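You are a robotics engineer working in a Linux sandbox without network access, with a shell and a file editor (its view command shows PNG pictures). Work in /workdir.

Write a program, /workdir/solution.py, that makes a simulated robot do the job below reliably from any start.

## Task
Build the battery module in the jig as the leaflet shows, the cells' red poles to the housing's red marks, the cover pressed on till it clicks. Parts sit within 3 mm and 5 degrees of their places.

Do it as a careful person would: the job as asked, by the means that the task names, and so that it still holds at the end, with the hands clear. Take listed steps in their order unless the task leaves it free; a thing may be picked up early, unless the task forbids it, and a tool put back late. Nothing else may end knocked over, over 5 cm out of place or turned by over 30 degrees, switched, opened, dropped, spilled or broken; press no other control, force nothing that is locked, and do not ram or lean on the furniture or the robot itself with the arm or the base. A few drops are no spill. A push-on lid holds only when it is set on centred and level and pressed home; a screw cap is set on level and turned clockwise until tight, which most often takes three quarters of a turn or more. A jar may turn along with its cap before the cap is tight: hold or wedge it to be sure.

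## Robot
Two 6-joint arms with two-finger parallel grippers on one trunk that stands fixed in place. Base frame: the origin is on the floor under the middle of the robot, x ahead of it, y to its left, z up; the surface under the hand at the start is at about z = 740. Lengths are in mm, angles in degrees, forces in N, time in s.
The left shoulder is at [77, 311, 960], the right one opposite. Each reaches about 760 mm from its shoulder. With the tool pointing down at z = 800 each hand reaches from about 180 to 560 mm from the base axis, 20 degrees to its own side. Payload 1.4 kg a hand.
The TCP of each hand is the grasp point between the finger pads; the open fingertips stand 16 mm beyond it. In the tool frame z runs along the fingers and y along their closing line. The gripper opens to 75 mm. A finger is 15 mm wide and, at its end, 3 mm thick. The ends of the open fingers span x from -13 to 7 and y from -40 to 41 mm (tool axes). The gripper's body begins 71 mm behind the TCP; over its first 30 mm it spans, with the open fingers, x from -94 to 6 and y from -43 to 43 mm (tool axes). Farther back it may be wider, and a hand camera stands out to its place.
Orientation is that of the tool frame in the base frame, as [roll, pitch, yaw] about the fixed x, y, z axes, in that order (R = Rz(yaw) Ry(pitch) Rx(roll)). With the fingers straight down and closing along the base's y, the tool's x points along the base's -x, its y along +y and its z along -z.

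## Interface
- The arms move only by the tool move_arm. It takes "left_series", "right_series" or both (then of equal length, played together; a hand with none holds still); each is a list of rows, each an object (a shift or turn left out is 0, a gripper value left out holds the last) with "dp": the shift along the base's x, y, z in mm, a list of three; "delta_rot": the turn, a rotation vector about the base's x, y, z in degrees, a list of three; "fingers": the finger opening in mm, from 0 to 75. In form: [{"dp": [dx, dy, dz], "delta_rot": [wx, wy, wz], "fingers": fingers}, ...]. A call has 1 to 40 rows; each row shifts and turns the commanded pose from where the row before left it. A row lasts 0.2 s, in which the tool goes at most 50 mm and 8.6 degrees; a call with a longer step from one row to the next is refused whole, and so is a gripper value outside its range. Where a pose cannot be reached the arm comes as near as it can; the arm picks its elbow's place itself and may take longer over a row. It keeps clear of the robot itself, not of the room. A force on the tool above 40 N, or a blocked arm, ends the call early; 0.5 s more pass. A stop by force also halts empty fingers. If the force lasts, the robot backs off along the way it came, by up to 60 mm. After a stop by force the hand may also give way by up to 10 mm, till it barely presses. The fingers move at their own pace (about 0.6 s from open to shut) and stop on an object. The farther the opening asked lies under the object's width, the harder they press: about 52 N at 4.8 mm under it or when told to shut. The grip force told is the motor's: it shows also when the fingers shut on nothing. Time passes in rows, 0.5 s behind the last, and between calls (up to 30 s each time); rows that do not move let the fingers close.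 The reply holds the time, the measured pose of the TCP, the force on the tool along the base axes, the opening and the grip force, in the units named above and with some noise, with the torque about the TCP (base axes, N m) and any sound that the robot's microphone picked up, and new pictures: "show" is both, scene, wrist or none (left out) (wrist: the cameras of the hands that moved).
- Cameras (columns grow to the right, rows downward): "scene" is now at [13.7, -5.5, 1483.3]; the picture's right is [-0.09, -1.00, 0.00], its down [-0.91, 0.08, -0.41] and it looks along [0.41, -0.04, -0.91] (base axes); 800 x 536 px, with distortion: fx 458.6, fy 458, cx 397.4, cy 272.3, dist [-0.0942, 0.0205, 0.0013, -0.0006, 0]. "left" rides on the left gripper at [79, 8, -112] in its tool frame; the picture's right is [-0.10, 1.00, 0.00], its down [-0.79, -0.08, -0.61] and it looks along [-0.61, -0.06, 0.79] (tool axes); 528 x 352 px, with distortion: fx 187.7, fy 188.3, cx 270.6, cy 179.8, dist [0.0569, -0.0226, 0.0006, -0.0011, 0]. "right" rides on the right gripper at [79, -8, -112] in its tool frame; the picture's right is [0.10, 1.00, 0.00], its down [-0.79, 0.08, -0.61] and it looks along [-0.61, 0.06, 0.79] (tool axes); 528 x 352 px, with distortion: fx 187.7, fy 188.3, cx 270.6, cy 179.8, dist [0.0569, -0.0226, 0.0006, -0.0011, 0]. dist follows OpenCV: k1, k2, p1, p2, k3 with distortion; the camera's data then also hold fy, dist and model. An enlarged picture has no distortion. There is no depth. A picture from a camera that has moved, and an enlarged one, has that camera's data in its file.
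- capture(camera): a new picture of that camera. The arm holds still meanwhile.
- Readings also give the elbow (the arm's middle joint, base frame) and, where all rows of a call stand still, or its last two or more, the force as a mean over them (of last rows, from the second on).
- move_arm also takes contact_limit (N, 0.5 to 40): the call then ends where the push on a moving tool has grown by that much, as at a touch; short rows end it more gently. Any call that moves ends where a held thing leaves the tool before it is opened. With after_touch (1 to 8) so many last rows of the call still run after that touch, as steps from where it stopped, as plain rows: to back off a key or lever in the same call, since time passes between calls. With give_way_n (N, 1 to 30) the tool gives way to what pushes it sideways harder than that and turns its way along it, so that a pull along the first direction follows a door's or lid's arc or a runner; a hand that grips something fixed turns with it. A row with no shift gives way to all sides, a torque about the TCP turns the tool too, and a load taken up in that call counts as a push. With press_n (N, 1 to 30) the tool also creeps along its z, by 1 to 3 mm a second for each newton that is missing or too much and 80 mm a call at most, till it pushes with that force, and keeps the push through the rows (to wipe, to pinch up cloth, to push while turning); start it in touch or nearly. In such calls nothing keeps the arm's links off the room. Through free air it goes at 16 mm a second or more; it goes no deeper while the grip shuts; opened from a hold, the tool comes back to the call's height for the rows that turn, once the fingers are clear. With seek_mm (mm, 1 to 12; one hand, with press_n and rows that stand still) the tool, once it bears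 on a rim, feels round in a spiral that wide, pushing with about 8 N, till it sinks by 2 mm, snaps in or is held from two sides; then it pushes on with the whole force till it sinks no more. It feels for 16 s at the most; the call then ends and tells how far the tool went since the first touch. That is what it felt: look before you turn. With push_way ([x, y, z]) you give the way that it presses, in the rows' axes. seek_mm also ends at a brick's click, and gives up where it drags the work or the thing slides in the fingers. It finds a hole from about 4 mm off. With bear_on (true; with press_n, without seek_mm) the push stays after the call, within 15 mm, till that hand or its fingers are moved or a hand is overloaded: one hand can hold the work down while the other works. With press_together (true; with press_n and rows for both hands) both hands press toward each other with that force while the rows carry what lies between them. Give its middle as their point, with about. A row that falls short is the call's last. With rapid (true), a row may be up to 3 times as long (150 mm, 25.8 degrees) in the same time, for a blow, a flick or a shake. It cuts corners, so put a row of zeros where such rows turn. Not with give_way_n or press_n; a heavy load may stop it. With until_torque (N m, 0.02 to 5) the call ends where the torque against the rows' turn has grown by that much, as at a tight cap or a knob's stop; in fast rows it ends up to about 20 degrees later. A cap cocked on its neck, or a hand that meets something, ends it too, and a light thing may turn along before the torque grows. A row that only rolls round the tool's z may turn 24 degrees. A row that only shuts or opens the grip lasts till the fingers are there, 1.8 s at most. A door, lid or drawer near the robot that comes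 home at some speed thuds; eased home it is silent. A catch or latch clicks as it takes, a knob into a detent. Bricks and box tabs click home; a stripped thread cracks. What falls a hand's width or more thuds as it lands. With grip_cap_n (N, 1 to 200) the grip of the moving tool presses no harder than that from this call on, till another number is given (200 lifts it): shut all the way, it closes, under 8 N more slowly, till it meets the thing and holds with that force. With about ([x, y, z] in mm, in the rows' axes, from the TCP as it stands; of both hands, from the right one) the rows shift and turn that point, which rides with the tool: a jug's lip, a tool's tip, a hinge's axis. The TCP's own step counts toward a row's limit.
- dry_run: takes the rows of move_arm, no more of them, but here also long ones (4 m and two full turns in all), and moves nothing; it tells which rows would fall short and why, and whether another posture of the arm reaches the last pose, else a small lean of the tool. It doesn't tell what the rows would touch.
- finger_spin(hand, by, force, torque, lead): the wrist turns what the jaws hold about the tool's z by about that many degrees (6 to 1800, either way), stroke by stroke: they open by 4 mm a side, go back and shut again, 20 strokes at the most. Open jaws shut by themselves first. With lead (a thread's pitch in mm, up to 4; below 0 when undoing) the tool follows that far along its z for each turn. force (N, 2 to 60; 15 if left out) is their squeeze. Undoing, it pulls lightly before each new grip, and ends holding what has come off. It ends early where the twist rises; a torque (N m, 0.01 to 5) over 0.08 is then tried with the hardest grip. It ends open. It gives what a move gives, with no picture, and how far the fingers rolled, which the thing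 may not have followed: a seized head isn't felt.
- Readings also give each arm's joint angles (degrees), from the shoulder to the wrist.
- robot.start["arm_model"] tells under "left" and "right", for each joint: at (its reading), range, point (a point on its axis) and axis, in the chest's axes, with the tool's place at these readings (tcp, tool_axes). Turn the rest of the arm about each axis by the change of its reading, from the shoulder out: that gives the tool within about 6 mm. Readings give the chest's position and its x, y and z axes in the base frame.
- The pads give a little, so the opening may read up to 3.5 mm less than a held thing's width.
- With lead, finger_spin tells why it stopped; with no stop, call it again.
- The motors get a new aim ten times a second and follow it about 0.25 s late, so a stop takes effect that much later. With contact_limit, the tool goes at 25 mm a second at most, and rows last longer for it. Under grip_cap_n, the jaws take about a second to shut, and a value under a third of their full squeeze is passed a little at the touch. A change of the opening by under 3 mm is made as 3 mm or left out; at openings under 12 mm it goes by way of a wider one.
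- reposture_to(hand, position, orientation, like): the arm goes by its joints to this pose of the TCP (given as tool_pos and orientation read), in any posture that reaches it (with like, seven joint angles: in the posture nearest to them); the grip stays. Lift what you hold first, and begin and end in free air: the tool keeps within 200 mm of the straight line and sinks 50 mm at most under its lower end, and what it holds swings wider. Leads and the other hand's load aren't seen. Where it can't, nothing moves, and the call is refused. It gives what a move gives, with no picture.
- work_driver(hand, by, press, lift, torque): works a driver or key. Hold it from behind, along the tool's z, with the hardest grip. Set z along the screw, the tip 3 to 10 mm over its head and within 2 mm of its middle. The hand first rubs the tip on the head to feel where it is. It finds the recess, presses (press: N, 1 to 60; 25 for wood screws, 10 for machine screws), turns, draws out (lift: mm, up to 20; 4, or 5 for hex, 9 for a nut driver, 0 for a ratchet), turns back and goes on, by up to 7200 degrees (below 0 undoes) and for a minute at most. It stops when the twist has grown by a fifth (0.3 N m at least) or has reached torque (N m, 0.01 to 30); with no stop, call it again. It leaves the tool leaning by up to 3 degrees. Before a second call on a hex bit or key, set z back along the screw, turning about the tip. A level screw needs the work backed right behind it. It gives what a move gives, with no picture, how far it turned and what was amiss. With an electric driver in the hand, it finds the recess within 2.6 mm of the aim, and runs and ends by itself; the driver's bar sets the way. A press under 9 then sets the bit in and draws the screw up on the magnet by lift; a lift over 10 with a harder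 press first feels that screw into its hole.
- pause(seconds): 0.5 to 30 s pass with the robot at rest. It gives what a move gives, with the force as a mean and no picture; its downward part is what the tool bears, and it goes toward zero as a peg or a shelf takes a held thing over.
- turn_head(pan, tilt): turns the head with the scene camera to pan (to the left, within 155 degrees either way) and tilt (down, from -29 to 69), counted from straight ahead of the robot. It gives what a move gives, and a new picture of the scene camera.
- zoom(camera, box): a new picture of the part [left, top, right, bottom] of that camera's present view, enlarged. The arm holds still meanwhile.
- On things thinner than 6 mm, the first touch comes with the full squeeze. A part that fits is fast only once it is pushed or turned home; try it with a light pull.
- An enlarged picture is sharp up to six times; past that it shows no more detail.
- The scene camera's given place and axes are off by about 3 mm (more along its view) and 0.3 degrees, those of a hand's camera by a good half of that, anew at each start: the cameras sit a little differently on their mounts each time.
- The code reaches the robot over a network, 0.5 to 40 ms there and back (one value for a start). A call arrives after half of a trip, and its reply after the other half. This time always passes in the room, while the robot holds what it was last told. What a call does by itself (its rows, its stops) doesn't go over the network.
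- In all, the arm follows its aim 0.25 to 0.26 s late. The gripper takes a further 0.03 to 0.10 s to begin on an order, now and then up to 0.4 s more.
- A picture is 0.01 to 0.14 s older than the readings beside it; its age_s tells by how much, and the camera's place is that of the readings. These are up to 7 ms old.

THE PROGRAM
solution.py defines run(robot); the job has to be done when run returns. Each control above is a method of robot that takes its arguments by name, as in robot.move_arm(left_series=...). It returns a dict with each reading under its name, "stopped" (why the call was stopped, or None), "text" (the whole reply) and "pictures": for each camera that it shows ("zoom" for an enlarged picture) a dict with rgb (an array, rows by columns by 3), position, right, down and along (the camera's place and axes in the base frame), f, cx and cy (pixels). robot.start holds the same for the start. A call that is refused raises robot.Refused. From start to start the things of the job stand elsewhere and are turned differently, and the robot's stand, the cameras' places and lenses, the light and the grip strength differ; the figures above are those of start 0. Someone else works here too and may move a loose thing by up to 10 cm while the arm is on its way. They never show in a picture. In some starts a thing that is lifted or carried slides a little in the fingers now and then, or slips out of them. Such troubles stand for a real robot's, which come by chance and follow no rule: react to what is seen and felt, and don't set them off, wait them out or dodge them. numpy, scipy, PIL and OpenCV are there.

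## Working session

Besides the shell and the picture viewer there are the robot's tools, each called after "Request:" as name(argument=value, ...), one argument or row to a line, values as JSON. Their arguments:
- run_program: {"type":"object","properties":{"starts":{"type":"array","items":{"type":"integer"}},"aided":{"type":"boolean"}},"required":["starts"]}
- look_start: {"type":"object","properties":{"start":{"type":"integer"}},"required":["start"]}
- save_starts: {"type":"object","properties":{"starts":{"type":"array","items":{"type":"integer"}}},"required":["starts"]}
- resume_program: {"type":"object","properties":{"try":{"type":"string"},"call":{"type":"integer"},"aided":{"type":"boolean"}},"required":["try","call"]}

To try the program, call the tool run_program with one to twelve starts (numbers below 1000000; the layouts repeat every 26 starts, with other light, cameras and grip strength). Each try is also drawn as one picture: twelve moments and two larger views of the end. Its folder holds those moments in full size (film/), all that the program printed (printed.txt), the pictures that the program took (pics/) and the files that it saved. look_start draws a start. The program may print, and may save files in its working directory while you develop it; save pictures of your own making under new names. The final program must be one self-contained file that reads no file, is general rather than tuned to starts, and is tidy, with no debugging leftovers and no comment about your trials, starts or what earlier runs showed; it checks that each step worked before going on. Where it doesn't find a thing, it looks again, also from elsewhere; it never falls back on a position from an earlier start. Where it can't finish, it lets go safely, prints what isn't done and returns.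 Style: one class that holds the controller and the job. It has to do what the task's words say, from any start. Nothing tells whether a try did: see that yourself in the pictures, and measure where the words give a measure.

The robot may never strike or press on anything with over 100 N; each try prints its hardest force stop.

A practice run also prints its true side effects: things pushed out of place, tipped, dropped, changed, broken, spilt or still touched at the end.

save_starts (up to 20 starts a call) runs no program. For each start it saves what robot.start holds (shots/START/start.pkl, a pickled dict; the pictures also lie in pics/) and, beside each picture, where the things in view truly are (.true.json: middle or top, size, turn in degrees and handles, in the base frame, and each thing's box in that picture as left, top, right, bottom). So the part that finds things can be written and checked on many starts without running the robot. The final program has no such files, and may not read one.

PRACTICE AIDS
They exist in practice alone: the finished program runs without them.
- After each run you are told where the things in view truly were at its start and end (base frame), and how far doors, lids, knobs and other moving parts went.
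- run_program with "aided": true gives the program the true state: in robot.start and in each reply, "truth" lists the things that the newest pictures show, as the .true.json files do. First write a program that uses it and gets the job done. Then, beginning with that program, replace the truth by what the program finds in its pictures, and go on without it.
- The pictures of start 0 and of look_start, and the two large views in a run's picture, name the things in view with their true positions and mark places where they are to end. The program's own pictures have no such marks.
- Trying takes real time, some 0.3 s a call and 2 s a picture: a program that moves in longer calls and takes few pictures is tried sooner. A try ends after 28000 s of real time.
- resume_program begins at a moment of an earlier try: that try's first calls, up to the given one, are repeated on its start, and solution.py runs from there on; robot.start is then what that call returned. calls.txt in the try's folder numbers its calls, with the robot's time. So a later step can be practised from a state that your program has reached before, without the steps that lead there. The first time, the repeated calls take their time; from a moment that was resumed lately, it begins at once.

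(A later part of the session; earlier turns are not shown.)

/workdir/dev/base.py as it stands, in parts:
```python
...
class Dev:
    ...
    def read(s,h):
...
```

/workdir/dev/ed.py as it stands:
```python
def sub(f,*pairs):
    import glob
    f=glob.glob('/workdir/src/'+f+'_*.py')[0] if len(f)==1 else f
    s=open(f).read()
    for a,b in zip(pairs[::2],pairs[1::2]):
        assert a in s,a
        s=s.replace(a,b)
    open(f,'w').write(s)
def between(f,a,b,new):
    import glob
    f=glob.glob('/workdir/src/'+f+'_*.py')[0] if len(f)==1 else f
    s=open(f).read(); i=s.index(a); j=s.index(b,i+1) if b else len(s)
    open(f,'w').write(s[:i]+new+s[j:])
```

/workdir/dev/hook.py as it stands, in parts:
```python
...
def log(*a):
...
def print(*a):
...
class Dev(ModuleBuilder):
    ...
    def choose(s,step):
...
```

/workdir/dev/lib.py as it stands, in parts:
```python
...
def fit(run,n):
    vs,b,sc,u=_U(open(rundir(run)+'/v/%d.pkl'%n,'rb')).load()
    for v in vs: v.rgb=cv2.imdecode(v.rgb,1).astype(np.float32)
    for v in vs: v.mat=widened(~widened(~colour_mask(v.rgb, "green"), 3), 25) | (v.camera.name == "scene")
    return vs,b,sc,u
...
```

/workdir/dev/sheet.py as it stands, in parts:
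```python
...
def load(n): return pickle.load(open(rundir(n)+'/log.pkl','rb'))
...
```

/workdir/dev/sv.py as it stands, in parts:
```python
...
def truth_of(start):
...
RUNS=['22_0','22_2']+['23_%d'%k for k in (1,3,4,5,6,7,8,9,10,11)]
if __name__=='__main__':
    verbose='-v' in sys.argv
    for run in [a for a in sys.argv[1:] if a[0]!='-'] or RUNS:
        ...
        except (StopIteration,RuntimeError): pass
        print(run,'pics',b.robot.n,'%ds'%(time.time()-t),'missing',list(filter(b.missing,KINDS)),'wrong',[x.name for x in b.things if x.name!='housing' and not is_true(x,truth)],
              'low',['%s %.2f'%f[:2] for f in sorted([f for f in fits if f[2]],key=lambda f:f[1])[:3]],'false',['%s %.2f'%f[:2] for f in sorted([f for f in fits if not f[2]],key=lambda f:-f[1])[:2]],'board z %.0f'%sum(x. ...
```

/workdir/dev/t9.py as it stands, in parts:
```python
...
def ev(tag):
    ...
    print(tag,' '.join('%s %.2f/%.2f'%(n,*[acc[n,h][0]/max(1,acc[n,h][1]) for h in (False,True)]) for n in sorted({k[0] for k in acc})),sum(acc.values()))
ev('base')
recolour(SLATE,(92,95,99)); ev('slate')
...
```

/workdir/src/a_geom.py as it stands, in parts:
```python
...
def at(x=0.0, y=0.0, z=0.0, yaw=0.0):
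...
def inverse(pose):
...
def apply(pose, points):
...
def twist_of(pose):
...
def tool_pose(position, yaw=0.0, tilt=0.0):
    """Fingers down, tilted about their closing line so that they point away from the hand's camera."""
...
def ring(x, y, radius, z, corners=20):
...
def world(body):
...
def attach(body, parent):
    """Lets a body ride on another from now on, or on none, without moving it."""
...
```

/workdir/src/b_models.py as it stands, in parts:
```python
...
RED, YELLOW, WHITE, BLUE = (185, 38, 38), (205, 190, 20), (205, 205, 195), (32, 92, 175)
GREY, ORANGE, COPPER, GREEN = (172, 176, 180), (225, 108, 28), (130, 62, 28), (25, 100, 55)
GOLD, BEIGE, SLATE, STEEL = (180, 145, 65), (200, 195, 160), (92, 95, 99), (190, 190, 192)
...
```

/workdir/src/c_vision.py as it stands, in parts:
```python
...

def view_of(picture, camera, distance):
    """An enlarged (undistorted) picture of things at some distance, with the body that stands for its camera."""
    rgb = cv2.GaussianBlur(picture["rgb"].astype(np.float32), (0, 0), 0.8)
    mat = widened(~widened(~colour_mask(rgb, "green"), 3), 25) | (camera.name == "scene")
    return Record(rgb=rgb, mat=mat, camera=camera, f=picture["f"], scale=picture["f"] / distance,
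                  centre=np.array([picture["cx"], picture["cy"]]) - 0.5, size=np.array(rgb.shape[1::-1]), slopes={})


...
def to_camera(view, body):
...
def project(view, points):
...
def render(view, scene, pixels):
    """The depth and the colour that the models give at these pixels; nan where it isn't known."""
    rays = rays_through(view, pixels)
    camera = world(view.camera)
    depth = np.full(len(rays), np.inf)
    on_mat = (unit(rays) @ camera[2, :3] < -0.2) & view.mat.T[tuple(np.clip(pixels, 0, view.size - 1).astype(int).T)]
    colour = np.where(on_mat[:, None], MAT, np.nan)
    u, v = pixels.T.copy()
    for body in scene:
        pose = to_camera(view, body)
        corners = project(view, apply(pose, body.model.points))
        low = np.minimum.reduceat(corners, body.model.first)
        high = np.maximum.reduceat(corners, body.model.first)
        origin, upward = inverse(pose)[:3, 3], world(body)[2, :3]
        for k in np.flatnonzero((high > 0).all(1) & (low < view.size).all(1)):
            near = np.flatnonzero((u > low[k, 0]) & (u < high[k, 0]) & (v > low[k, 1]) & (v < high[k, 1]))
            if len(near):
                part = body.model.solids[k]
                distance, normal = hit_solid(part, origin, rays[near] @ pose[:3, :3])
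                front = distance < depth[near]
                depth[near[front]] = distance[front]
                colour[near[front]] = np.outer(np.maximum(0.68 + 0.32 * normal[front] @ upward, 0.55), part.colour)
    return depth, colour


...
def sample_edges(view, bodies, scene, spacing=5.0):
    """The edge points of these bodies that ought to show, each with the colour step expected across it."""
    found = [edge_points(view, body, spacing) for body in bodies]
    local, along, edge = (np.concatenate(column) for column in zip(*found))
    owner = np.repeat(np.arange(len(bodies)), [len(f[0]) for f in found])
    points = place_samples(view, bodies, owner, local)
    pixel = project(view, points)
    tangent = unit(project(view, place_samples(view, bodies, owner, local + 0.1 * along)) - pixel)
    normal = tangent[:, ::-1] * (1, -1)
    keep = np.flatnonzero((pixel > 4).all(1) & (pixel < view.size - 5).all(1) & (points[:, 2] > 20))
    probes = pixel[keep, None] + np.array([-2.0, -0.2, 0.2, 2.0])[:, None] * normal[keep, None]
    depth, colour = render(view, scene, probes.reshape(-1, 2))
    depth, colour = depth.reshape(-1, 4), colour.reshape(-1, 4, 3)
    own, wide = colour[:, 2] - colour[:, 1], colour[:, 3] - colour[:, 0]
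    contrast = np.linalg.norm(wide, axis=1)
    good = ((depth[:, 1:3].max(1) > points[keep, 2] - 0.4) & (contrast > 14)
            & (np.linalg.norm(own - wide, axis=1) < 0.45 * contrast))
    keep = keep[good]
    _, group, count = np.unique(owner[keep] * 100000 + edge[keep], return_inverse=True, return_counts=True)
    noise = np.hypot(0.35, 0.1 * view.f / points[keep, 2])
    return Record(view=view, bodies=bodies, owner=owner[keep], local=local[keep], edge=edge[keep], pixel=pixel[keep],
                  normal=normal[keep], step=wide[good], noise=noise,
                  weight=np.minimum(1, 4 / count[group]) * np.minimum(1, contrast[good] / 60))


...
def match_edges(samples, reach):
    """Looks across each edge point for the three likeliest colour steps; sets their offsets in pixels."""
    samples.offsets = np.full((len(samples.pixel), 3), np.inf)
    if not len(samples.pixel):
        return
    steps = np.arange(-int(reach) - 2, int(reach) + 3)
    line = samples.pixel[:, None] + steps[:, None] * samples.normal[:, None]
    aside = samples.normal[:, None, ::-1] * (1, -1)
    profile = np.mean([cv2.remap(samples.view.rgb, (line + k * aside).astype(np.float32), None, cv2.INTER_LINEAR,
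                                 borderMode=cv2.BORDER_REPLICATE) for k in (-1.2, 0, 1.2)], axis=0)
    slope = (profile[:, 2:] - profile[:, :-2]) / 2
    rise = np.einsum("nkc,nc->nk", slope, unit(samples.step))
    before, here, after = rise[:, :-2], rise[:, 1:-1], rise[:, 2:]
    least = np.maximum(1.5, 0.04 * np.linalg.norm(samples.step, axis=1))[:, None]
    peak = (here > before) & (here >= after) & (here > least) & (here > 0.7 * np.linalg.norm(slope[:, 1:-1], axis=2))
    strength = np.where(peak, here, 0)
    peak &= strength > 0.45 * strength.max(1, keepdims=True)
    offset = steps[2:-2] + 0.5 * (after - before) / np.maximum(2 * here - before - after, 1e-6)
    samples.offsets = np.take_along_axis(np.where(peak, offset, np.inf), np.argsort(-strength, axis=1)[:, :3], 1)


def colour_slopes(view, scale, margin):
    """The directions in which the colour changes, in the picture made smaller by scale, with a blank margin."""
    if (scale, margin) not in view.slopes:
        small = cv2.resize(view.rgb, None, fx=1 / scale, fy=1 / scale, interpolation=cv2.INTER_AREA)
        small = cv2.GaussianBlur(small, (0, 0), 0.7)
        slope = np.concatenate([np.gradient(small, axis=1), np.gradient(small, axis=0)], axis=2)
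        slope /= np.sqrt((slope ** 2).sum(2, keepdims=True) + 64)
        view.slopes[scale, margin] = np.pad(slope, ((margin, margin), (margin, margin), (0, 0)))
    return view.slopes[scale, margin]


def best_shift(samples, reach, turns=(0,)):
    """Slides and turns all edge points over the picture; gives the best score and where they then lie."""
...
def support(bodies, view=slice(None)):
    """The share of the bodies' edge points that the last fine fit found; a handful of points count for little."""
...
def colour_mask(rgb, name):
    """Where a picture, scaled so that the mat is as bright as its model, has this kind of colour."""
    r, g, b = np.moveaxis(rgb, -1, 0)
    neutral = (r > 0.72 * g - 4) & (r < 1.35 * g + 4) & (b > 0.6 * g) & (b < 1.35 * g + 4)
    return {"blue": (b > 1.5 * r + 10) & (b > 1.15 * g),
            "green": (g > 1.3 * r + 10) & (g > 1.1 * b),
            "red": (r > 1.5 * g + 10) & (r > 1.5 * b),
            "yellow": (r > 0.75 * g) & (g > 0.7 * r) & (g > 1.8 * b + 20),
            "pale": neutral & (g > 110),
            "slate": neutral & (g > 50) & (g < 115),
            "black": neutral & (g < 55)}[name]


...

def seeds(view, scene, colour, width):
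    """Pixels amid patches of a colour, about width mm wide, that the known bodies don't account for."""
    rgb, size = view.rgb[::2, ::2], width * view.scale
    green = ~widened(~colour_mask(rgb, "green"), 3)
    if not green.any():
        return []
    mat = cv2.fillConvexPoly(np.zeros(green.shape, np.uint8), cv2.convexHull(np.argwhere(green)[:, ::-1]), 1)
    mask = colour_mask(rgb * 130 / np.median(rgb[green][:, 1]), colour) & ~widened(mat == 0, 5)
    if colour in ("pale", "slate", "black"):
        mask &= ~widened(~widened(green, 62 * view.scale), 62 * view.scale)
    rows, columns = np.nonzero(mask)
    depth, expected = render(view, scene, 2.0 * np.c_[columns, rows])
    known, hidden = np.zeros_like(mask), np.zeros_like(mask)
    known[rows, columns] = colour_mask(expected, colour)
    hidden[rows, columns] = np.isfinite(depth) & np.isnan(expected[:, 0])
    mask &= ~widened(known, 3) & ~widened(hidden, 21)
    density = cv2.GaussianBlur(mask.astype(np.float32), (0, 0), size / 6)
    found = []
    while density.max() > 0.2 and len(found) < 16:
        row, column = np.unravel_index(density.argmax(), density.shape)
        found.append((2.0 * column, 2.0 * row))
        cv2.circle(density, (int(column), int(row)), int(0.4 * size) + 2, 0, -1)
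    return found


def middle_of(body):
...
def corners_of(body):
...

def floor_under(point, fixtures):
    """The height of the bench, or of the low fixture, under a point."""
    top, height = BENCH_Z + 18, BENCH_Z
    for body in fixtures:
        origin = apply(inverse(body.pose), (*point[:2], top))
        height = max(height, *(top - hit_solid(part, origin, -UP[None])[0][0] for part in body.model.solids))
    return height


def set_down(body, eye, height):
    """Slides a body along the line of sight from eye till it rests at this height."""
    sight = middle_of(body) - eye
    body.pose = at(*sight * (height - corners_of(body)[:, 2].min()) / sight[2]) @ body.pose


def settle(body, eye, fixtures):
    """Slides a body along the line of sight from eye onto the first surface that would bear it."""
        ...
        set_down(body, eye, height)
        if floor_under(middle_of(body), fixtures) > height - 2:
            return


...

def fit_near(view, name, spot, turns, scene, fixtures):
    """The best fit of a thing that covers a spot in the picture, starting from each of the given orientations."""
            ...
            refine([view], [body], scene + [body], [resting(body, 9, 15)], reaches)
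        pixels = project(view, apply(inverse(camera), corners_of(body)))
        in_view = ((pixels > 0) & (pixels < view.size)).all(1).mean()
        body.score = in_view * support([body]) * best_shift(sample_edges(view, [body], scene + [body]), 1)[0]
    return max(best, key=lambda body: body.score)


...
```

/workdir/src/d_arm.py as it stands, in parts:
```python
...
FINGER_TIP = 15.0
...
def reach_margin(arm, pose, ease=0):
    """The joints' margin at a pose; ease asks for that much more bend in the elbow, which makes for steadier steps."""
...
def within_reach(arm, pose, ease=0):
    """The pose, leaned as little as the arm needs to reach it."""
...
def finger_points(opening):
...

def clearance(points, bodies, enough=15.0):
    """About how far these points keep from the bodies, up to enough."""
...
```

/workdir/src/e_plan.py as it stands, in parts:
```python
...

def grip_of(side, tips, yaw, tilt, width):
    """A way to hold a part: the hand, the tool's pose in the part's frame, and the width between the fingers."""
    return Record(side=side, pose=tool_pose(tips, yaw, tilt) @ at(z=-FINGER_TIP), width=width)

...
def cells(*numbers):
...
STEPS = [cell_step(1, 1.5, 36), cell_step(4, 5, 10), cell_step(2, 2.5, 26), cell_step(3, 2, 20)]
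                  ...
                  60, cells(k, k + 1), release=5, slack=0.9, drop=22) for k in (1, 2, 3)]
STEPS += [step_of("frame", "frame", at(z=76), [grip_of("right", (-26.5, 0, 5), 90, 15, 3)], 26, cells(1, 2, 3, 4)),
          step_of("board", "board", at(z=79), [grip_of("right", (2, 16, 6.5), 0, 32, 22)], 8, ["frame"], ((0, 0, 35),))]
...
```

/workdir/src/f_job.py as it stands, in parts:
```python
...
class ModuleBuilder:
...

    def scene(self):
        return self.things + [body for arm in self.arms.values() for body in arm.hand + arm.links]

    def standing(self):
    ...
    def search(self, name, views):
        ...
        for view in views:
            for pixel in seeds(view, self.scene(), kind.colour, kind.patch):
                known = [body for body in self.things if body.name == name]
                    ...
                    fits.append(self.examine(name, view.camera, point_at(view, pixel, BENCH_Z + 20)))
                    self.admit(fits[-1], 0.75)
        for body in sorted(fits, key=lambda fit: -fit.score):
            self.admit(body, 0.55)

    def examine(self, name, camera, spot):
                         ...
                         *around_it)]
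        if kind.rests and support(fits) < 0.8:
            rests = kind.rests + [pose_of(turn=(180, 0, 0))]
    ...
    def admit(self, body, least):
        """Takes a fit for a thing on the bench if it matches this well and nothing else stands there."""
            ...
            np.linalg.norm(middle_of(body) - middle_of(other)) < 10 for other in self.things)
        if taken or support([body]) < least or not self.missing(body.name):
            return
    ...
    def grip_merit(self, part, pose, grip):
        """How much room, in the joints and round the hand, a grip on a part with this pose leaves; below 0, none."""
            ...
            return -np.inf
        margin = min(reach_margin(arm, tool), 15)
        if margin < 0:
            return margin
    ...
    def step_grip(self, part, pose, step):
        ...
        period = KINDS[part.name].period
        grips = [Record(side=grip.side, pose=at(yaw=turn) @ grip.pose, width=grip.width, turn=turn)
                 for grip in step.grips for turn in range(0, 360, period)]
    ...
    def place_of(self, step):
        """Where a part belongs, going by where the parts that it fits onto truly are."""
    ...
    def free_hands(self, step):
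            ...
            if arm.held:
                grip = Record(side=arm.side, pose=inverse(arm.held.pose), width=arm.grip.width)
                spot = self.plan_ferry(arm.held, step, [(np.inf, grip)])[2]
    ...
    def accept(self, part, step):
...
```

```bash
cd /workdir/dev && python - <<'EOF'
from ed import *
sub('c','''def seeds(view, scene, colour, width):''','''def levelled(view):
    """A view's picture, scaled so that the mat has its usual brightness."""
    mat = view.rgb[colour_mask(view.rgb, "green"), 1]
    return view.rgb * (130 / np.median(mat) if len(mat) else 1)


def seeds(view, scene, colour, width):''',
'rgb, size = view.rgb[::2, ::2]','rgb, size = levelled(view)[::2, ::2]',
'colour_mask(rgb * 130 / np.median(rgb[green][:, 1]), colour)','colour_mask(rgb, colour)',
'''Where a picture, scaled so that the mat is as bright as its model, has this''','''Where a picture has this''',
'''def fit_near(''','''def alike(seen, expected):
    """Where colours are the same but for some light or shade."""
    ratio = np.log((seen + 20) / (expected + 20))
    light = ratio.mean(1)
    return (np.abs(light) < 0.45) & (np.linalg.norm(ratio - light[:, None], axis=1) < 0.3)


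def resemblance(view, body, scene):
    """The share of a body's area that shows its colours, leaving out where its background would look the same."""
    corners = project(view, apply(to_camera(view, body), body.model.points))
    grid = np.stack(np.meshgrid(*np.linspace(corners.min(0), corners.max(0), 40).T), axis=2).astype(np.float32)
    seen = cv2.remap(levelled(view), grid, None, cv2.INTER_NEAREST, borderValue=(np.nan,) * 3).reshape(-1, 3)
    (depth, colour), (far, behind) = (render(view, bodies, grid.reshape(-1, 2)) for bodies in ([body], scene))
    own, matches = (depth < far) & np.isfinite(colour[:, 0]), alike(seen, colour)
    hits = (own & matches & ~alike(seen, behind)).sum()
    return hits / (hits + (own & ~matches).sum() + 20)


def fit_near(''',
'''        pixels = project(view, apply(inverse(camera), corners_of(body)))
        in_view = ((pixels > 0) & (pixels < view.size)).all(1).mean()
        body.score = in_view * support([body]) * best_shift(sample_edges(view, [body], scene + [body]), 1)[0]
''','''        body.dbg = np.array([resemblance(view, body, scene), best_shift(sample_edges(view, [body], scene + [body]), 1)[0]])
        body.score = support([body]) * resemblance(view, body, scene)
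''','''    camera = world(view.camera)
    eye, reach = camera[:3, 3], view''','''    eye, reach = world(view.camera)[:3, 3], view''')
sub('b','(130, 62, 28), (25, 100, 55)','(130, 62, 28), (38, 104, 62)')
sub('f','self.admit(fits[-1], 0.75)','self.admit(fits[-1], 0.6)','self.admit(body, 0.55)','self.admit(body, 0.35)','support([body]) < least or','body.score < least or','if kind.rests and support(fits) < 0.8:','if kind.rests and fits[0].score < 0.6:')
EOF
python sv.py -v 23_4 23_5
```

```text
    True full:0.89/529 0.80 [0.88 0.73] [509. -46. 748.  -0.   1.   0.]
    True cell:0.88/124 0.78 [0.87 0.65] [377. 289. 740.   0.  -0.   1.]
    True cell:0.92/124 0.76 [0.85 0.63] [368. 136. 740.   0.  -0. -14.]
    True cell:0.89/156 0.79 [0.88 0.64] [476. 208. 740.   0.  -0.   5.]
    True cell:0.74/129 0.68 [0.86 0.58] [498. 139. 740.   0.  -0.  -4.]
    True tray:0.79/113 0.72 [0.81 0.44] [ 498. -288.  750.    1.    1.    1.]
    True full:0.63/457 0.59 [0.9  0.57] [612. 188. 749.  -0.   0.   0.]
    False full:0.21/402 0.11 [0.54 0.13] [ 666. -383.  749.    3.   -1.  -76.]
    False full:0.19/330 0.07 [0.37 0.14] [ 688. -208.  748.   -0.    0.  -89.]
    True full:0.62/463 0.59 [0.9  0.54] [612. 188. 748.  -0.   0.  -0.]
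    False full:0.13/331 0.06 [0.49 0.07] [ 740. -249.  750.    2.   -1.  -90.]
    True cove:0.88/723 0.82 [0.92 0.78] [ 659. -368.  741.    1.    1.   13.]
    True fram:0.94/353 0.90 [0.97 0.84] [ 657. -210.  741.    1.    0.   34.]
    True bar:0.70/67 0.74 [0.86 0.51] [ 488. -353.  748.    0.   -0.  -11.]
    True bar:0.55/47 0.44 [0.84 0.29] [ 490. -215.  748.   -0.    0.    2.]
    True bar:0.51/43 0.72 [0.87 0.38] [ 484. -290.  748.   -0.    1.   -3.]
    False bar:0.63/55 0.02 [0.03 0.35] [ 523. -323.  766.   83. -155.  -15.]
    False bar:0.26/68 0.01 [0.03 0.09] [ 787. -176.  740.   -0.    0.   76.]
    True bar:0.53/39 0.08 [0.11 0.41] [ 484. -290.  748.   -0.   -0.   -2.]
    False bar:0.49/57 0.38 [0.79 0.34] [ 480. -216.  755.  -96.   -5. -145.]
    True red:0.92/46 0.82 [0.88 0.77] [ 523. -324.  748.   -0.   -0.  -10.]
    True blac:0.92/47 0.85 [0.91 0.82] [ 523. -373.  748.   -0.   -0.   13.]
    False boar:0.00/0 0.00 [0. 0.] [407. 313. 740.   0.   0. -94.]
    False boar:0.20/1 0.00 [0. 0.] [ 389.  146.  740.    0.   -0. -105.]
    False boar:0.15/48 0.00 [0.01 0.08] [570. 134. 748.  78.  77. -72.]
    False boar:0.00/0 0.00 [0. 0.] [399. 148. 740.   0.   0. -99.]
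    False boar:0.00/0 0.00 [0. 0.] [405. 319. 740.   0.  -0. -92.]
    False boar:0.33/2 0.00 [0.   0.12] [ 399.  150.  740.    0.   -0. -103.]
23_4 pics 50 34s missing ['board'] wrong [] low ['bar 0.08', 'bar 0.44', 'full rack 0.59'] false ['bar 0.38', 'full rack 0.11'] board z 0
    True full:0.96/532 0.85 [0.88 0.75] [518. -52. 748.  -0.  -0.   0.]
    True cell:0.86/125 0.62 [0.72 0.58] [459. 213. 740.   0.  -0. -18.]
    True cell:0.88/123 0.79 [0.92 0.61] [417.  42. 740.  -0.  -0.  41.]
    True cell:0.66/163 0.60 [0.88 0.56] [415. 163. 740.  -0.  -0.  10.]
    True cell:0.74/166 0.65 [0.88 0.55] [518. 154. 740.  -0.  -1.  31.]
    True tray:0.34/83 0.27 [0.79 0.18] [ 510. -295.  749.   -0.   -1.   -1.]
    True full:0.66/458 0.60 [0.89 0.56] [622. 182. 749.   0.  -0.   0.]
    False full:0.12/442 0.08 [0.68 0.06] [ 656. -399.  748.    1.    0.  -14.]
    False full:0.13/299 0.09 [0.69 0.1 ] [ 858. -309.  748.   -1.    1.   79.]
    False full:0.13/379 0.04 [0.32 0.07] [ 557. -226.  749.    1.   -0.  -96.]
    True full:0.69/458 0.61 [0.88 0.59] [621. 182. 749.   0.  -0.   0.]
    True cove:0.93/772 0.86 [0.92 0.81] [ 651. -381.  740.   -0.    0.  -10.]
    False fram:0.27/180 0.20 [0.76 0.23] [722.  61. 792.  86.  11.  11.]
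    True fram:0.95/243 0.94 [0.98 0.81] [ 621. -221.  740.   -0.   -0.   -9.]
    True bar:0.92/105 0.76 [0.84 0.53] [ 501. -369.  740.   -1.   -0.    1.]
    True bar:0.76/97 0.66 [0.85 0.48] [ 497. -226.  740.   -1.   -0.   -2.]
    True bar:0.83/105 0.73 [0.85 0.51] [ 495. -286.  740.   -1.   -0.   -2.]
    True red:0.93/55 0.82 [0.87 0.71] [ 538. -335.  740.    0.    0.   -6.]
    False blac:0.67/14 0.29 [0.44 0.52] [478.   7. 782. -53. 160.  -3.]
    True blac:0.93/54 0.85 [0.92 0.73] [ 538. -386.  740.   -0.    0.    6.]
    False boar:0.44/75 0.28 [0.64 0.26] [762.  71. 749.  78. -62.  82.]
    False boar:0.43/79 0.31 [0.64 0.36] [760.  52. 748. -77.  69.  72.]
    False boar:0.33/72 0.19 [0.58 0.23] [757. -17. 750.  72. -63.  79.]
    False boar:0.41/66 0.26 [0.63 0.28] [877.  71. 751.  71. -69.  82.]
    False boar:0.33/96 0.10 [0.32 0.24] [721. -23. 748. -10.  78.  12.]
    False boar:0.54/80 0.42 [0.61 0.36] [846.  63. 751. -67. -76. -65.]
    False boar:0.56/78 0.32 [0.68 0.32] [756.  70. 750.  75. -62.  85.]
    False boar:0.60/82 0.24 [0.43 0.38] [ 792. -301.  750.  -12.   67.    2.]
    False boar:0.55/84 0.29 [0.49 0.4 ] [ 774. -226.  749.  -10.   66.    9.]
    False boar:0.57/85 0.25 [0.46 0.37] [ 787. -276.  748.  -99.  -14. -143.]
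    False boar:0.60/84 0.26 [0.44 0.35] [ 788. -278.  748.  -96.  -12. -138.]
    False boar:0.57/85 0.25 [0.45 0.37] [ 795. -308.  749.   -8.   69.   17.]
    False boar:0.43/72 0.29 [0.63 0.24] [760.  70. 748.  79. -59.  80.]
    False boar:0.67/38 0.10 [0.15 0.46] [ 817. -324.  755.  177.   21.    2.]
    False boar:0.65/82 0.20 [0.4  0.36] [ 792. -301.  750.  -11.   68.    2.]
    False boar:0.62/86 0.28 [0.47 0.39] [ 785. -265.  748.  -93.  -10. -136.]
    False boar:0.44/80 0.36 [0.71 0.25] [736.  66. 749.  76. -60.  81.]
    False boar:0.77/40 0.10 [0.13 0.57] [ 809. -293.  756.  -13.  177.  -10.]
    True boar:0.97/128 0.71 [0.73 0.76] [ 542. -252.  741.   -2.    0.   -1.]
    False tray:0.43/42 0.25 [0.58 0.24] [ 571. -358.  749.   -1.   -0.  -90.]
23_5 pics 74 51s missing ['tray'] wrong [] low ['tray 0.27', 'full rack 0.60', 'cell 0.60'] false ['board 0.42', 'board 0.36'] board z 741
```

```bash
cd /workdir/dev && python - <<'EOF'
from ed import *
sub('c','''    return Record(rgb=rgb, mat=mat,''','''    return Record(rgb=rgb, vivid=vivid(rgb), mat=mat,''',
'''def view_of(''','''VIV = 1.0
def vivid(rgb):
    """Colours with their hue stressed over their brightness, which shade changes."""
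    return rgb + VIV * (rgb - rgb.mean(-1, keepdims=True))


def view_of(''',
'depth.reshape(-1, 4), colour.reshape(-1, 4, 3)','depth.reshape(-1, 4), vivid(colour).reshape(-1, 4, 3)',
'cv2.remap(samples.view.rgb,','cv2.remap(samples.view.vivid,','cv2.resize(view.rgb, None','cv2.resize(view.vivid, None')
sub('/workdir/dev/lib.py',"    for v in vs: v.mat=","    for v in vs: v.vivid=vivid(v.rgb); v.scale=v.f/(880 if v.camera.name=='scene' else 170)\n    for v in vs: v.mat=")
s=open('t9.py').read(); s=s[:s.index("ev('base')")]+'''
for k in (0,.5,1,2):
    lib.VIV=k
    for vs,*_ in F:
        for v in vs: v.vivid=vivid(v.rgb)
    ev(k)
'''
open('t9.py','w').write(s)
EOF
python t9.py
```

```text
0 bar 0.73/0.74 black  0.96/0.98 board 0.94/0.98 cell 0.78/0.72 cover 0.92/0.92 frame 0.86/0.86 full j 0.97/0.94 full r 0.91/0.88 housin 0.92/0.89 red pi 0.81/0.89 separa 0.74/0.77 tray 0.82/1.00 [71735. 84333.]
0.5 bar 0.75/0.78 black  0.96/0.98 board 0.94/0.98 cell 0.81/0.72 cover 0.92/0.93 frame 0.86/0.85 full j 0.97/0.94 full r 0.92/0.87 housin 0.93/0.91 red pi 0.87/0.92 separa 0.74/0.77 tray 0.76/0.86 [72946. 84736.]
1 bar 0.77/0.79 black  0.96/0.98 board 0.91/0.95 cell 0.82/0.72 cover 0.92/0.92 frame 0.86/0.85 full j 0.97/0.91 full r 0.89/0.77 housin 0.94/0.91 red pi 0.91/0.93 separa 0.70/0.74 tray 0.88/0.93 [73661. 85950.]
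2 bar 0.81/0.79 black  0.92/0.48 board 0.92/0.94 cell 0.84/0.72 cover 0.92/0.92 frame 0.85/0.85 full j 0.95/0.89 full r 0.87/0.73 housin 0.95/0.92 red pi 0.94/0.94 separa 0.71/0.77 tray 0.94/0.98 [73968. 86209.]
```

```bash
cd /workdir/dev && python - <<'EOF'
from ed import *
sub('c','def seeds(view, scene, colour, width):','def seeds(view, things, limbs, colour, width):',
"that the known bodies don't account for.","that known things or the robot's limbs don't explain.",
'''    depth, expected = render(view, scene, 2.0 * np.c_[columns, rows])
    known, hidden = np.zeros_like(mask), np.zeros_like(mask)
    known[rows, columns] = colour_mask(expected, colour)
    hidden[rows, columns] = np.isfinite(depth) & np.isnan(expected[:, 0])
''','''    pixels, known, hidden = 2.0 * np.c_[columns, rows], np.zeros_like(mask), np.zeros_like(mask)
    known[rows, columns] = colour_mask(render(view, things, pixels)[1], colour)
    hidden[rows, columns] = np.isfinite(render(view, limbs, pixels)[0])
''')
sub('f','''    def scene(self):
        return self.things + [body for arm in self.arms.values() for body in arm.hand + arm.links]
''','''    def limbs(self):
        return [body for arm in self.arms.values() for body in arm.hand + arm.links]

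    def scene(self):
        return self.things + self.limbs()
''','seeds(view, self.scene(),','seeds(view, self.things, self.limbs(),')
sub('/workdir/dev/sv.py',"    verbose=","    import lib; lib.VIV=float(os.environ.get('VIV',1))\n    verbose=")
EOF
export OMP_NUM_THREADS=1; (VIV=0.6 python sv.py > /tmp/a.txt &  VIV=1.2 python sv.py > /tmp/b.txt; wait); cat /tmp/a.txt /tmp/b.txt | tr -d "'"
```

```text
22_0 pics 56 58s missing [] wrong [] low [full rack 0.60, bar 0.66, bar 0.72] false [board 0.28, board 0.23] board z 755
22_2 pics 38 27s missing [] wrong [] low [full rack 0.60, tray 0.66, bar 0.67] false [black pillar 0.28, cover 0.18] board z 755
23_1 pics 65 67s missing [] wrong [] low [full rack 0.58, bar 0.59, full rack 0.62] false [black pillar 0.46, black pillar 0.29] board z 755
23_3 pics 52 43s missing [] wrong [] low [tray 0.36, bar 0.55, full rack 0.57] false [board 0.31, board 0.19] board z 755
23_4 pics 46 35s missing [] wrong [] low [bar 0.05, bar 0.54, bar 0.54] false [full rack 0.11, full rack 0.07] board z 755
23_5 pics 75 68s missing [] wrong [] low [full rack 0.59, full rack 0.59, cell 0.67] false [board 0.36, board 0.36] board z 755
23_6 pics 50 44s missing [] wrong [] low [bar 0.01, full rack 0.58, bar 0.58] false [full rack 0.08, full rack 0.06] board z 748
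23_7 pics 44 32s missing [] wrong [] low [tray 0.39, bar 0.53, full rack 0.56] false [full rack 0.08, full rack 0.07] board z 755
23_8 pics 33 19s missing [] wrong [] low [full rack 0.60, bar 0.66, cell 0.69] false [red pillar 0.02] board z 755
23_9 pics 45 38s missing [] wrong [] low [bar 0.13, full rack 0.55, bar 0.55] false [full rack 0.10, full rack 0.09] board z 748
23_10 pics 48 43s missing [] wrong [] low [cell 0.06, cell 0.51, cell 0.52] false [board 0.38, board 0.37] board z 755
23_11 pics 58 60s missing [] wrong [] low [full rack 0.56, full rack 0.57, bar 0.65] false [black pillar 0.14, board 0.09] board z 755
22_0 pics 60 61s missing [] wrong [] low [full rack 0.56, full rack 0.58, bar 0.67] false [board 0.27, board 0.26] board z 755
22_2 pics 50 43s missing [] wrong [] low [bar 0.51, bar 0.52, bar 0.53] false [black pillar 0.27, cover 0.24] board z 755
23_1 pics 62 58s missing [] wrong [] low [full rack 0.58, full rack 0.60, bar 0.62] false [black pillar 0.42, board 0.36] board z 755
23_3 pics 51 43s missing [] wrong [] low [bar 0.47, full rack 0.53, full rack 0.54] false [board 0.24, board 0.17] board z 755
23_4 pics 39 25s missing [] wrong [] low [full rack 0.54, full rack 0.55, bar 0.61] false [full rack 0.11, full rack 0.07] board z 755
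23_5 pics 65 64s missing [] wrong [] low [full rack 0.54, full rack 0.55, cell 0.68] false [board 0.30, black pillar 0.29] board z 755
23_6 pics 49 42s missing [] wrong [] low [full rack 0.55, full rack 0.56, bar 0.56] false [full rack 0.08, full rack 0.05] board z 748
23_7 pics 47 34s missing [] wrong [] low [bar 0.47, full rack 0.53, full rack 0.53] false [black pillar 0.25, full rack 0.08] board z 755
23_8 pics 37 23s missing [] wrong [] low [full rack 0.55, full rack 0.56, bar 0.65] false [full rack 0.10, full rack 0.06] board z 755
23_9 pics 45 37s missing [] wrong [] low [bar 0.16, full rack 0.48, full rack 0.50] false [full rack 0.13, full rack 0.10] board z 748
23_10 pics 46 42s missing [] wrong [] low [cell 0.07, cell 0.58, cell 0.58] false [board 0.26, board 0.26] board z 755
23_11 pics 60 62s missing [] wrong [] low [full rack 0.51, full rack 0.53, bar 0.71] false [black pillar 0.19, black pillar 0.13] board z 755
```

```bash
cd /workdir/dev && python - <<'EOF'
from ed import *
sub('c','VIV = 1.0\n','','return rgb + VIV * (rgb - rgb.mean(-1, keepdims=True))','return 2 * rgb - rgb.mean(-1, keepdims=True)',
'''        body.dbg = np.array([resemblance(view, body, scene), best_shift(sample_edges(view, [body], scene + [body]), 1)[0]])
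''','')
sub('f','self.admit(fits[-1], 0.6)','self.admit(fits[-1], 0.55)','self.admit(body, 0.35)','self.admit(body, 0.4)','fits[0].score < 0.6:','fits[0].score < 0.65:')
sub('/workdir/dev/sv.py',"        print(run,'pics'","        d={k:v for k,v in vars(b).items() if k not in('robot','reply','examine','park','travel')}; pickle.dump(d,open('/workdir/dev/sv_%s.pkl'%run,'wb'))\n        print(run,'pics'")
EOF
export OMP_NUM_THREADS=1; (python sv.py 22_0 22_2 23_1 23_3 23_4 23_5 > /tmp/a.txt &  python sv.py 23_6 23_7 23_8 23_9 23_10 23_11 > /tmp/b.txt; wait); cat /tmp/a.txt /tmp/b.txt | tr -d "'" | cut -c1-90
cat > t11.py <<'EOF'
from sv import *
for run in RUNS:
    b=ModuleBuilder.__new__(ModuleBuilder); vars(b).update(pickle.load(open('sv_%s.pkl'%run,'rb'))); out=[]; t=time.time()
    for step in STEPS:
        for _ in range(4):
            part,grip,spot=b.choose(step); m=b.grip_merit(part,world(part),grip)
            tool=world(part)@grip.pose
            if spot is None: break
            out.append('(%s %s%d t%.0f m%.0f)'%(step.label[:3],grip.side[0],grip.width,np.degrees(np.arccos(-tool[2,2]))*-np.sign(tool[2,0]),m)); attach(part,None); part.pose=spot
        out.append('%s:%.0f'%(step.label[:2],m))
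        attach(part,None); part.pose=b.place_of(step); b.accept(part,step)
    print(run,*out,'t%.0f'%np.degrees(np.arccos(-tool[2,2])),'%ds'%(time.time()-t))
EOF
python t11.py
```

```text
22_0 pics 58 52s missing [] wrong [] low [full rack 0.59, bar 0.61, bar 0.74] false [board
22_2 pics 48 36s missing [] wrong [] low [bar 0.01, bar 0.52, bar 0.53] false [black pilla
23_1 pics 58 53s missing [] wrong [] low [bar 0.58, full rack 0.58, bar 0.73] false [black
23_3 pics 47 37s missing [] wrong [] low [bar 0.52, full rack 0.55, bar 0.64] false [board
23_4 pics 34 18s missing [] wrong [] low [bar 0.58, full rack 0.60, bar 0.62] false [board
23_5 pics 59 48s missing [] wrong [] low [full rack 0.57, cell 0.68, bar 0.70] false [blac
23_6 pics 37 25s missing [] wrong [] low [full rack 0.59, bar 0.60, board 0.66] false [red
23_7 pics 41 27s missing [] wrong [] low [bar 0.47, full rack 0.57, tray 0.72] false [blac
23_8 pics 33 19s missing [] wrong [] low [full rack 0.58, bar 0.62, bar 0.68] false [red p
23_9 pics 38 24s missing [] wrong [] low [full rack 0.51, full rack 0.51, bar 0.55] false 
23_10 pics 44 35s missing [] wrong [] low [cell 0.56, full rack 0.62, bar 0.64] false [boa
23_11 pics 52 47s missing [] wrong [] low [full rack 0.56, bar 0.69, bar 0.71] false [blac
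22_0 ce:14 (cel l22 t16 m15) ce:14 (cel l54 t-0 m14) ce:14 (cel l22 t16 m15) ce:15 se:14 se:14 se:14 fr:-16 bo:15 ba:15 ba:15 ba:15 re:14 bl:15 co:14 t50 1s
22_2 (cel l22 t15 m15) ce:14 (cel l22 t16 m15) ce:14 (cel l54 t-1 m14) ce:14 (cel l54 t15 m15) ce:15 se:14 se:14 se:14 fr:-16 bo:15 ba:15 ba:15 ba:15 re:14 bl:15 co:14 t49 2s
23_1 ce:14 (cel l22 t15 m15) ce:14 (cel l54 t15 m15) ce:14 (cel l22 t15 m15) ce:15 se:14 se:14 se:14 fr:-16 bo:15 ba:14 ba:15 ba:15 re:15 bl:15 co:12 t65 1s
23_3 ce:14 (cel l22 t15 m15) ce:14 (cel l54 t15 m15) ce:14 (cel l22 t15 m15) ce:15 se:14 se:14 se:14 fr:-16 bo:15 ba:15 ba:15 ba:15 re:15 bl:15 co:14 t40 1s
23_4 ce:14 (cel l22 t15 m15) ce:14 (cel l54 t15 m15) ce:14 (cel l22 t15 m15) ce:15 se:14 se:14 se:14 fr:-16 bo:15 ba:15 ba:15 ba:15 re:15 bl:15 co:14 t39 1s
23_5 (cel l22 t0 m14) ce:14 (cel l22 t15 m15) ce:14 (cel l54 t15 m15) ce:14 (cel l22 t15 m15) ce:15 se:14 se:14 se:14 fr:-8 bo:15 ba:15 ba:15 ba:15 re:14 bl:15 co:15 t35 2s
23_6 ce:13 (cel l22 t15 m15) ce:14 (cel l54 t15 m15) ce:14 (cel l54 t15 m15) ce:15 se:14 se:14 se:14 fr:-3 bo:13 ba:15 ba:15 ba:15 re:14 bl:15 co:14 t49 1s
23_7 ce:14 (cel l22 t16 m15) ce:14 (cel l54 t15 m15) ce:14 (cel l22 t15 m15) ce:15 se:14 se:14 se:14 fr:-16 bo:15 ba:15 ba:15 ba:15 re:14 bl:15 co:15 t34 1s
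23_8 ce:14 (cel l22 t16 m15) ce:14 (cel l54 t15 m15) ce:14 (cel l22 t16 m15) ce:15 se:14 se:14 se:14 fr:-16 bo:15 ba:15 ba:15 ba:15 re:14 bl:15 co:14 t45 1s
23_9 ce:14 (cel l22 t16 m15) ce:14 (cel l54 t15 m15) ce:14 (cel l54 t15 m15) ce:15 se:14 se:14 se:14 fr:-16 (boa r22 t0 m5) bo:14 ba:15 ba:15 ba:15 re:14 bl:15 co:14 t34 2s
23_10 (cel l22 t15 m15) ce:14 (cel l22 t15 m15) ce:14 (cel l54 t15 m15) ce:14 (cel l22 t15 m15) ce:15 se:14 se:14 se:14 fr:5 bo:15 ba:15 ba:15 ba:15 re:14 bl:15 co:13 t65 2s
23_11 ce:14 (cel l22 t16 m15) ce:14 (cel l54 t15 m15) ce:14 (cel l22 t16 m15) ce:15 se:14 se:14 se:14 fr:14 bo:15 ba:15 ba:15 ba:14 re:14 bl:15 co:15 t35 1s
```

```bash
cd /workdir/dev && python - <<'EOF'
from sv import *
for run in ('23_9','23_6'):
    b=ModuleBuilder.__new__(ModuleBuilder); vars(b).update(pickle.load(open('sv_%s.pkl'%run,'rb')))
    part=[x for x in b.things if x.name=='board'][0]; g=STEPS[8].grips[0]; tool=world(part)@g.pose
    f=apply(tool,finger_points(38)); print(twist_of(part.pose),f[:,2].min(),[(x.name,twist_of(x.pose)[[0,1,5]].round(),round(clearance(f,[x]),1)) for x in b.things if clearance(f,[x])<15])
import json
for s in range(20):
    print(s,[(t['centre'],t['yaw']) for t in truth_of(s) if t['name']=='sense board'],end=' ')
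EOF
```

```text
[ 530.63 -246.36  748.4     0.39   -0.19    0.23] 751.9540455876402 [('tray', array([ 501., -293.,    1.]), np.float64(-3.2)), ('board', array([ 531., -246.,    0.]), np.float64(1.2))]
[ 504.86 -254.55  748.24    1.1     0.31    3.14] 751.7579042615955 [('tray', array([ 497., -292.,    0.]), np.float64(1.1)), ('bar', array([ 469., -215.,   -2.]), np.float64(11.1)), ('board', array([ 505., -255.,    3.]), np.float64(1.2))]
0 [([529.0, -245.0, 762.0], -90.0)] 1 [([529.0, -245.0, 762.0], -90.0)] 2 [([529.0, -245.0, 762.0], -90.0)] 3 [([529.0, -245.0, 762.0], -90.0)] 4 [([529.0, -245.0, 762.0], -90.0)] 5 [([529.0, -245.0, 762.0], -90.0)] 6 [([512.0, -257.0, 755.0], -87.0)] 7 [([529.0, -245.0, 762.0], -90.0)] 8 [([529.0, -245.0, 762.0], -90.0)] 9 [([529.0, -245.0, 762.0], -90.0)] 10 [([529.0, -245.0, 762.0], -90.0)] 11 [([529.0, -245.0, 762.0], -90.0)] 12 [([529.0, -245.0, 762.0], -90.0)] 13 [([529.0, -245.0, 762.0], -90.0)] 14 [([529.0, -245.0, 762.0], -90.0)] 15 [([529.0, -245.0, 762.0], -90.0)] 16 [([529.0, -245.0, 762.0], -90.0)] 17 [([529.0, -245.0, 762.0], -90.0)] 18 [([529.0, -245.0, 762.0], -90.0)] 19 [([529.0, -245.0, 762.0], -90.0)] 
```

```bash
cd /workdir/dev && python - <<'EOF'
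from ed import *
between('c','def floor_under(','def set_down(','')
sub('c','''        if floor_under(middle_of(body), fixtures) > height - 2:
''','''        footing = ring(*middle_of(body)[:2], 5, height - 1, 8)
        if clearance(footing, fixtures) < 0:
''')
s=open('/workdir/src/d_arm.py').read(); i=s.index('def clearance('); cl=s[i:]
open('/workdir/src/d_arm.py','w').write(s[:i].rstrip()+'\n')
sub('c','def set_down(',cl+'\n\ndef set_down(')
sub('e','''def grip_of(side, tips, yaw, tilt, width):
    """A way to hold a part: the hand, the tool's pose in the part's frame, and the width between the fingers."""
    return Record(side=side, pose=tool_pose(tips, yaw, tilt) @ at(z=-FINGER_TIP), width=width)''',
'''def grip_of(side, tips, yaw, tilt, width, leans=False):
    """A way to hold a part: the hand, the tool's pose in the part's frame, the width between the fingers,
    and whether the tool may lean over to reach it."""
    return Record(side=side, pose=tool_pose(tips, yaw, tilt) @ at(z=-FINGER_TIP), width=width, leans=leans)''','90, 15, 3)]','90, 15, 3, True)]')
sub('f','''        margin = min(reach_margin(arm, tool), 15)
''','''        if grip.leans:
            tool = within_reach(arm, tool, 10)
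        margin = min(reach_margin(arm, tool), 15)
''','''[Record(side=grip.side, pose=at(yaw=turn) @ grip.pose, width=grip.width, turn=turn)''','''[Record(**dict(vars(grip), pose=at(yaw=turn) @ grip.pose), turn=turn)''',
'Record(side=arm.side, pose=inverse(arm.held.pose), width=arm.grip.width)','Record(**dict(vars(arm.grip), pose=inverse(arm.held.pose)))')
sub('e','''90, 15, 3, True)], 26, cells(1, 2, 3, 4)),''','''90, 15, 3, True)],
                  26, cells(1, 2, 3, 4)),''')
EOF
python sv.py 23_9 23_6| cut -c1-250; python t11.py | cut -c1-6,60-; cd ..; python mk.py dev
```

```text
23_9 pics 38 18s missing [] wrong [] low ['full rack 0.51', 'full rack 0.51', 'bar 0.55'] false ['full rack 0.13', 'full rack 0.09'] board z 755
23_6 pics 37 19s missing [] wrong [] low ['full rack 0.59', 'bar 0.60', 'board 0.66'] false ['red pillar 0.04', 'red pillar 0.03'] board z 748
22_0 c(cel l22 t16 m15) ce:15 se:14 se:14 se:14 fr:10 bo:15 ba:15 ba:15 ba:15 re:14 bl:15 co:14 t50 1s
22_2 (54 t-1 m14) ce:14 (cel l54 t15 m15) ce:15 se:14 se:14 se:14 fr:9 bo:15 ba:15 ba:15 ba:15 re:14 bl:15 co:14 t49 1s
23_1 c(cel l22 t15 m15) ce:15 se:14 se:14 se:14 fr:5 bo:15 ba:14 ba:15 ba:15 re:15 bl:15 co:12 t65 1s
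23_3 c(cel l22 t15 m15) ce:15 se:14 se:14 se:14 fr:12 bo:15 ba:15 ba:15 ba:15 re:15 bl:15 co:14 t40 1s
23_4 c(cel l22 t15 m15) ce:15 se:14 se:14 se:14 fr:-2 bo:15 ba:15 ba:15 ba:15 re:15 bl:15 co:14 t39 1s
23_5 (4 t15 m15) ce:14 (cel l22 t15 m15) ce:15 se:14 se:14 se:14 fr:15 bo:15 ba:15 ba:15 ba:15 re:14 bl:15 co:15 t35 1s
23_6 c(cel l54 t15 m15) ce:15 se:14 se:14 se:14 fr:15 bo:13 ba:15 ba:15 ba:15 re:14 bl:15 co:14 t49 1s
23_7 c(cel l22 t15 m15) ce:15 se:14 se:14 se:14 fr:13 bo:15 ba:15 ba:15 ba:15 re:14 bl:15 co:15 t34 1s
23_8 c(cel l22 t16 m15) ce:15 se:14 se:14 se:14 fr:15 bo:15 ba:15 ba:15 ba:15 re:14 bl:15 co:14 t45 1s
23_9 c(cel l54 t15 m15) ce:15 se:14 se:14 se:14 fr:-6 bo:14 ba:15 ba:15 ba:15 re:14 bl:15 co:14 t34 1s
23_10 l54 t15 m15) ce:14 (cel l22 t15 m15) ce:15 se:14 se:14 se:14 fr:14 bo:15 ba:15 ba:15 ba:15 re:14 bl:15 co:13 t65 1s
23_11  (cel l22 t16 m15) ce:15 se:14 se:14 se:14 fr:14 bo:15 ba:15 ba:15 ba:14 re:14 bl:15 co:15 t35 1s
```

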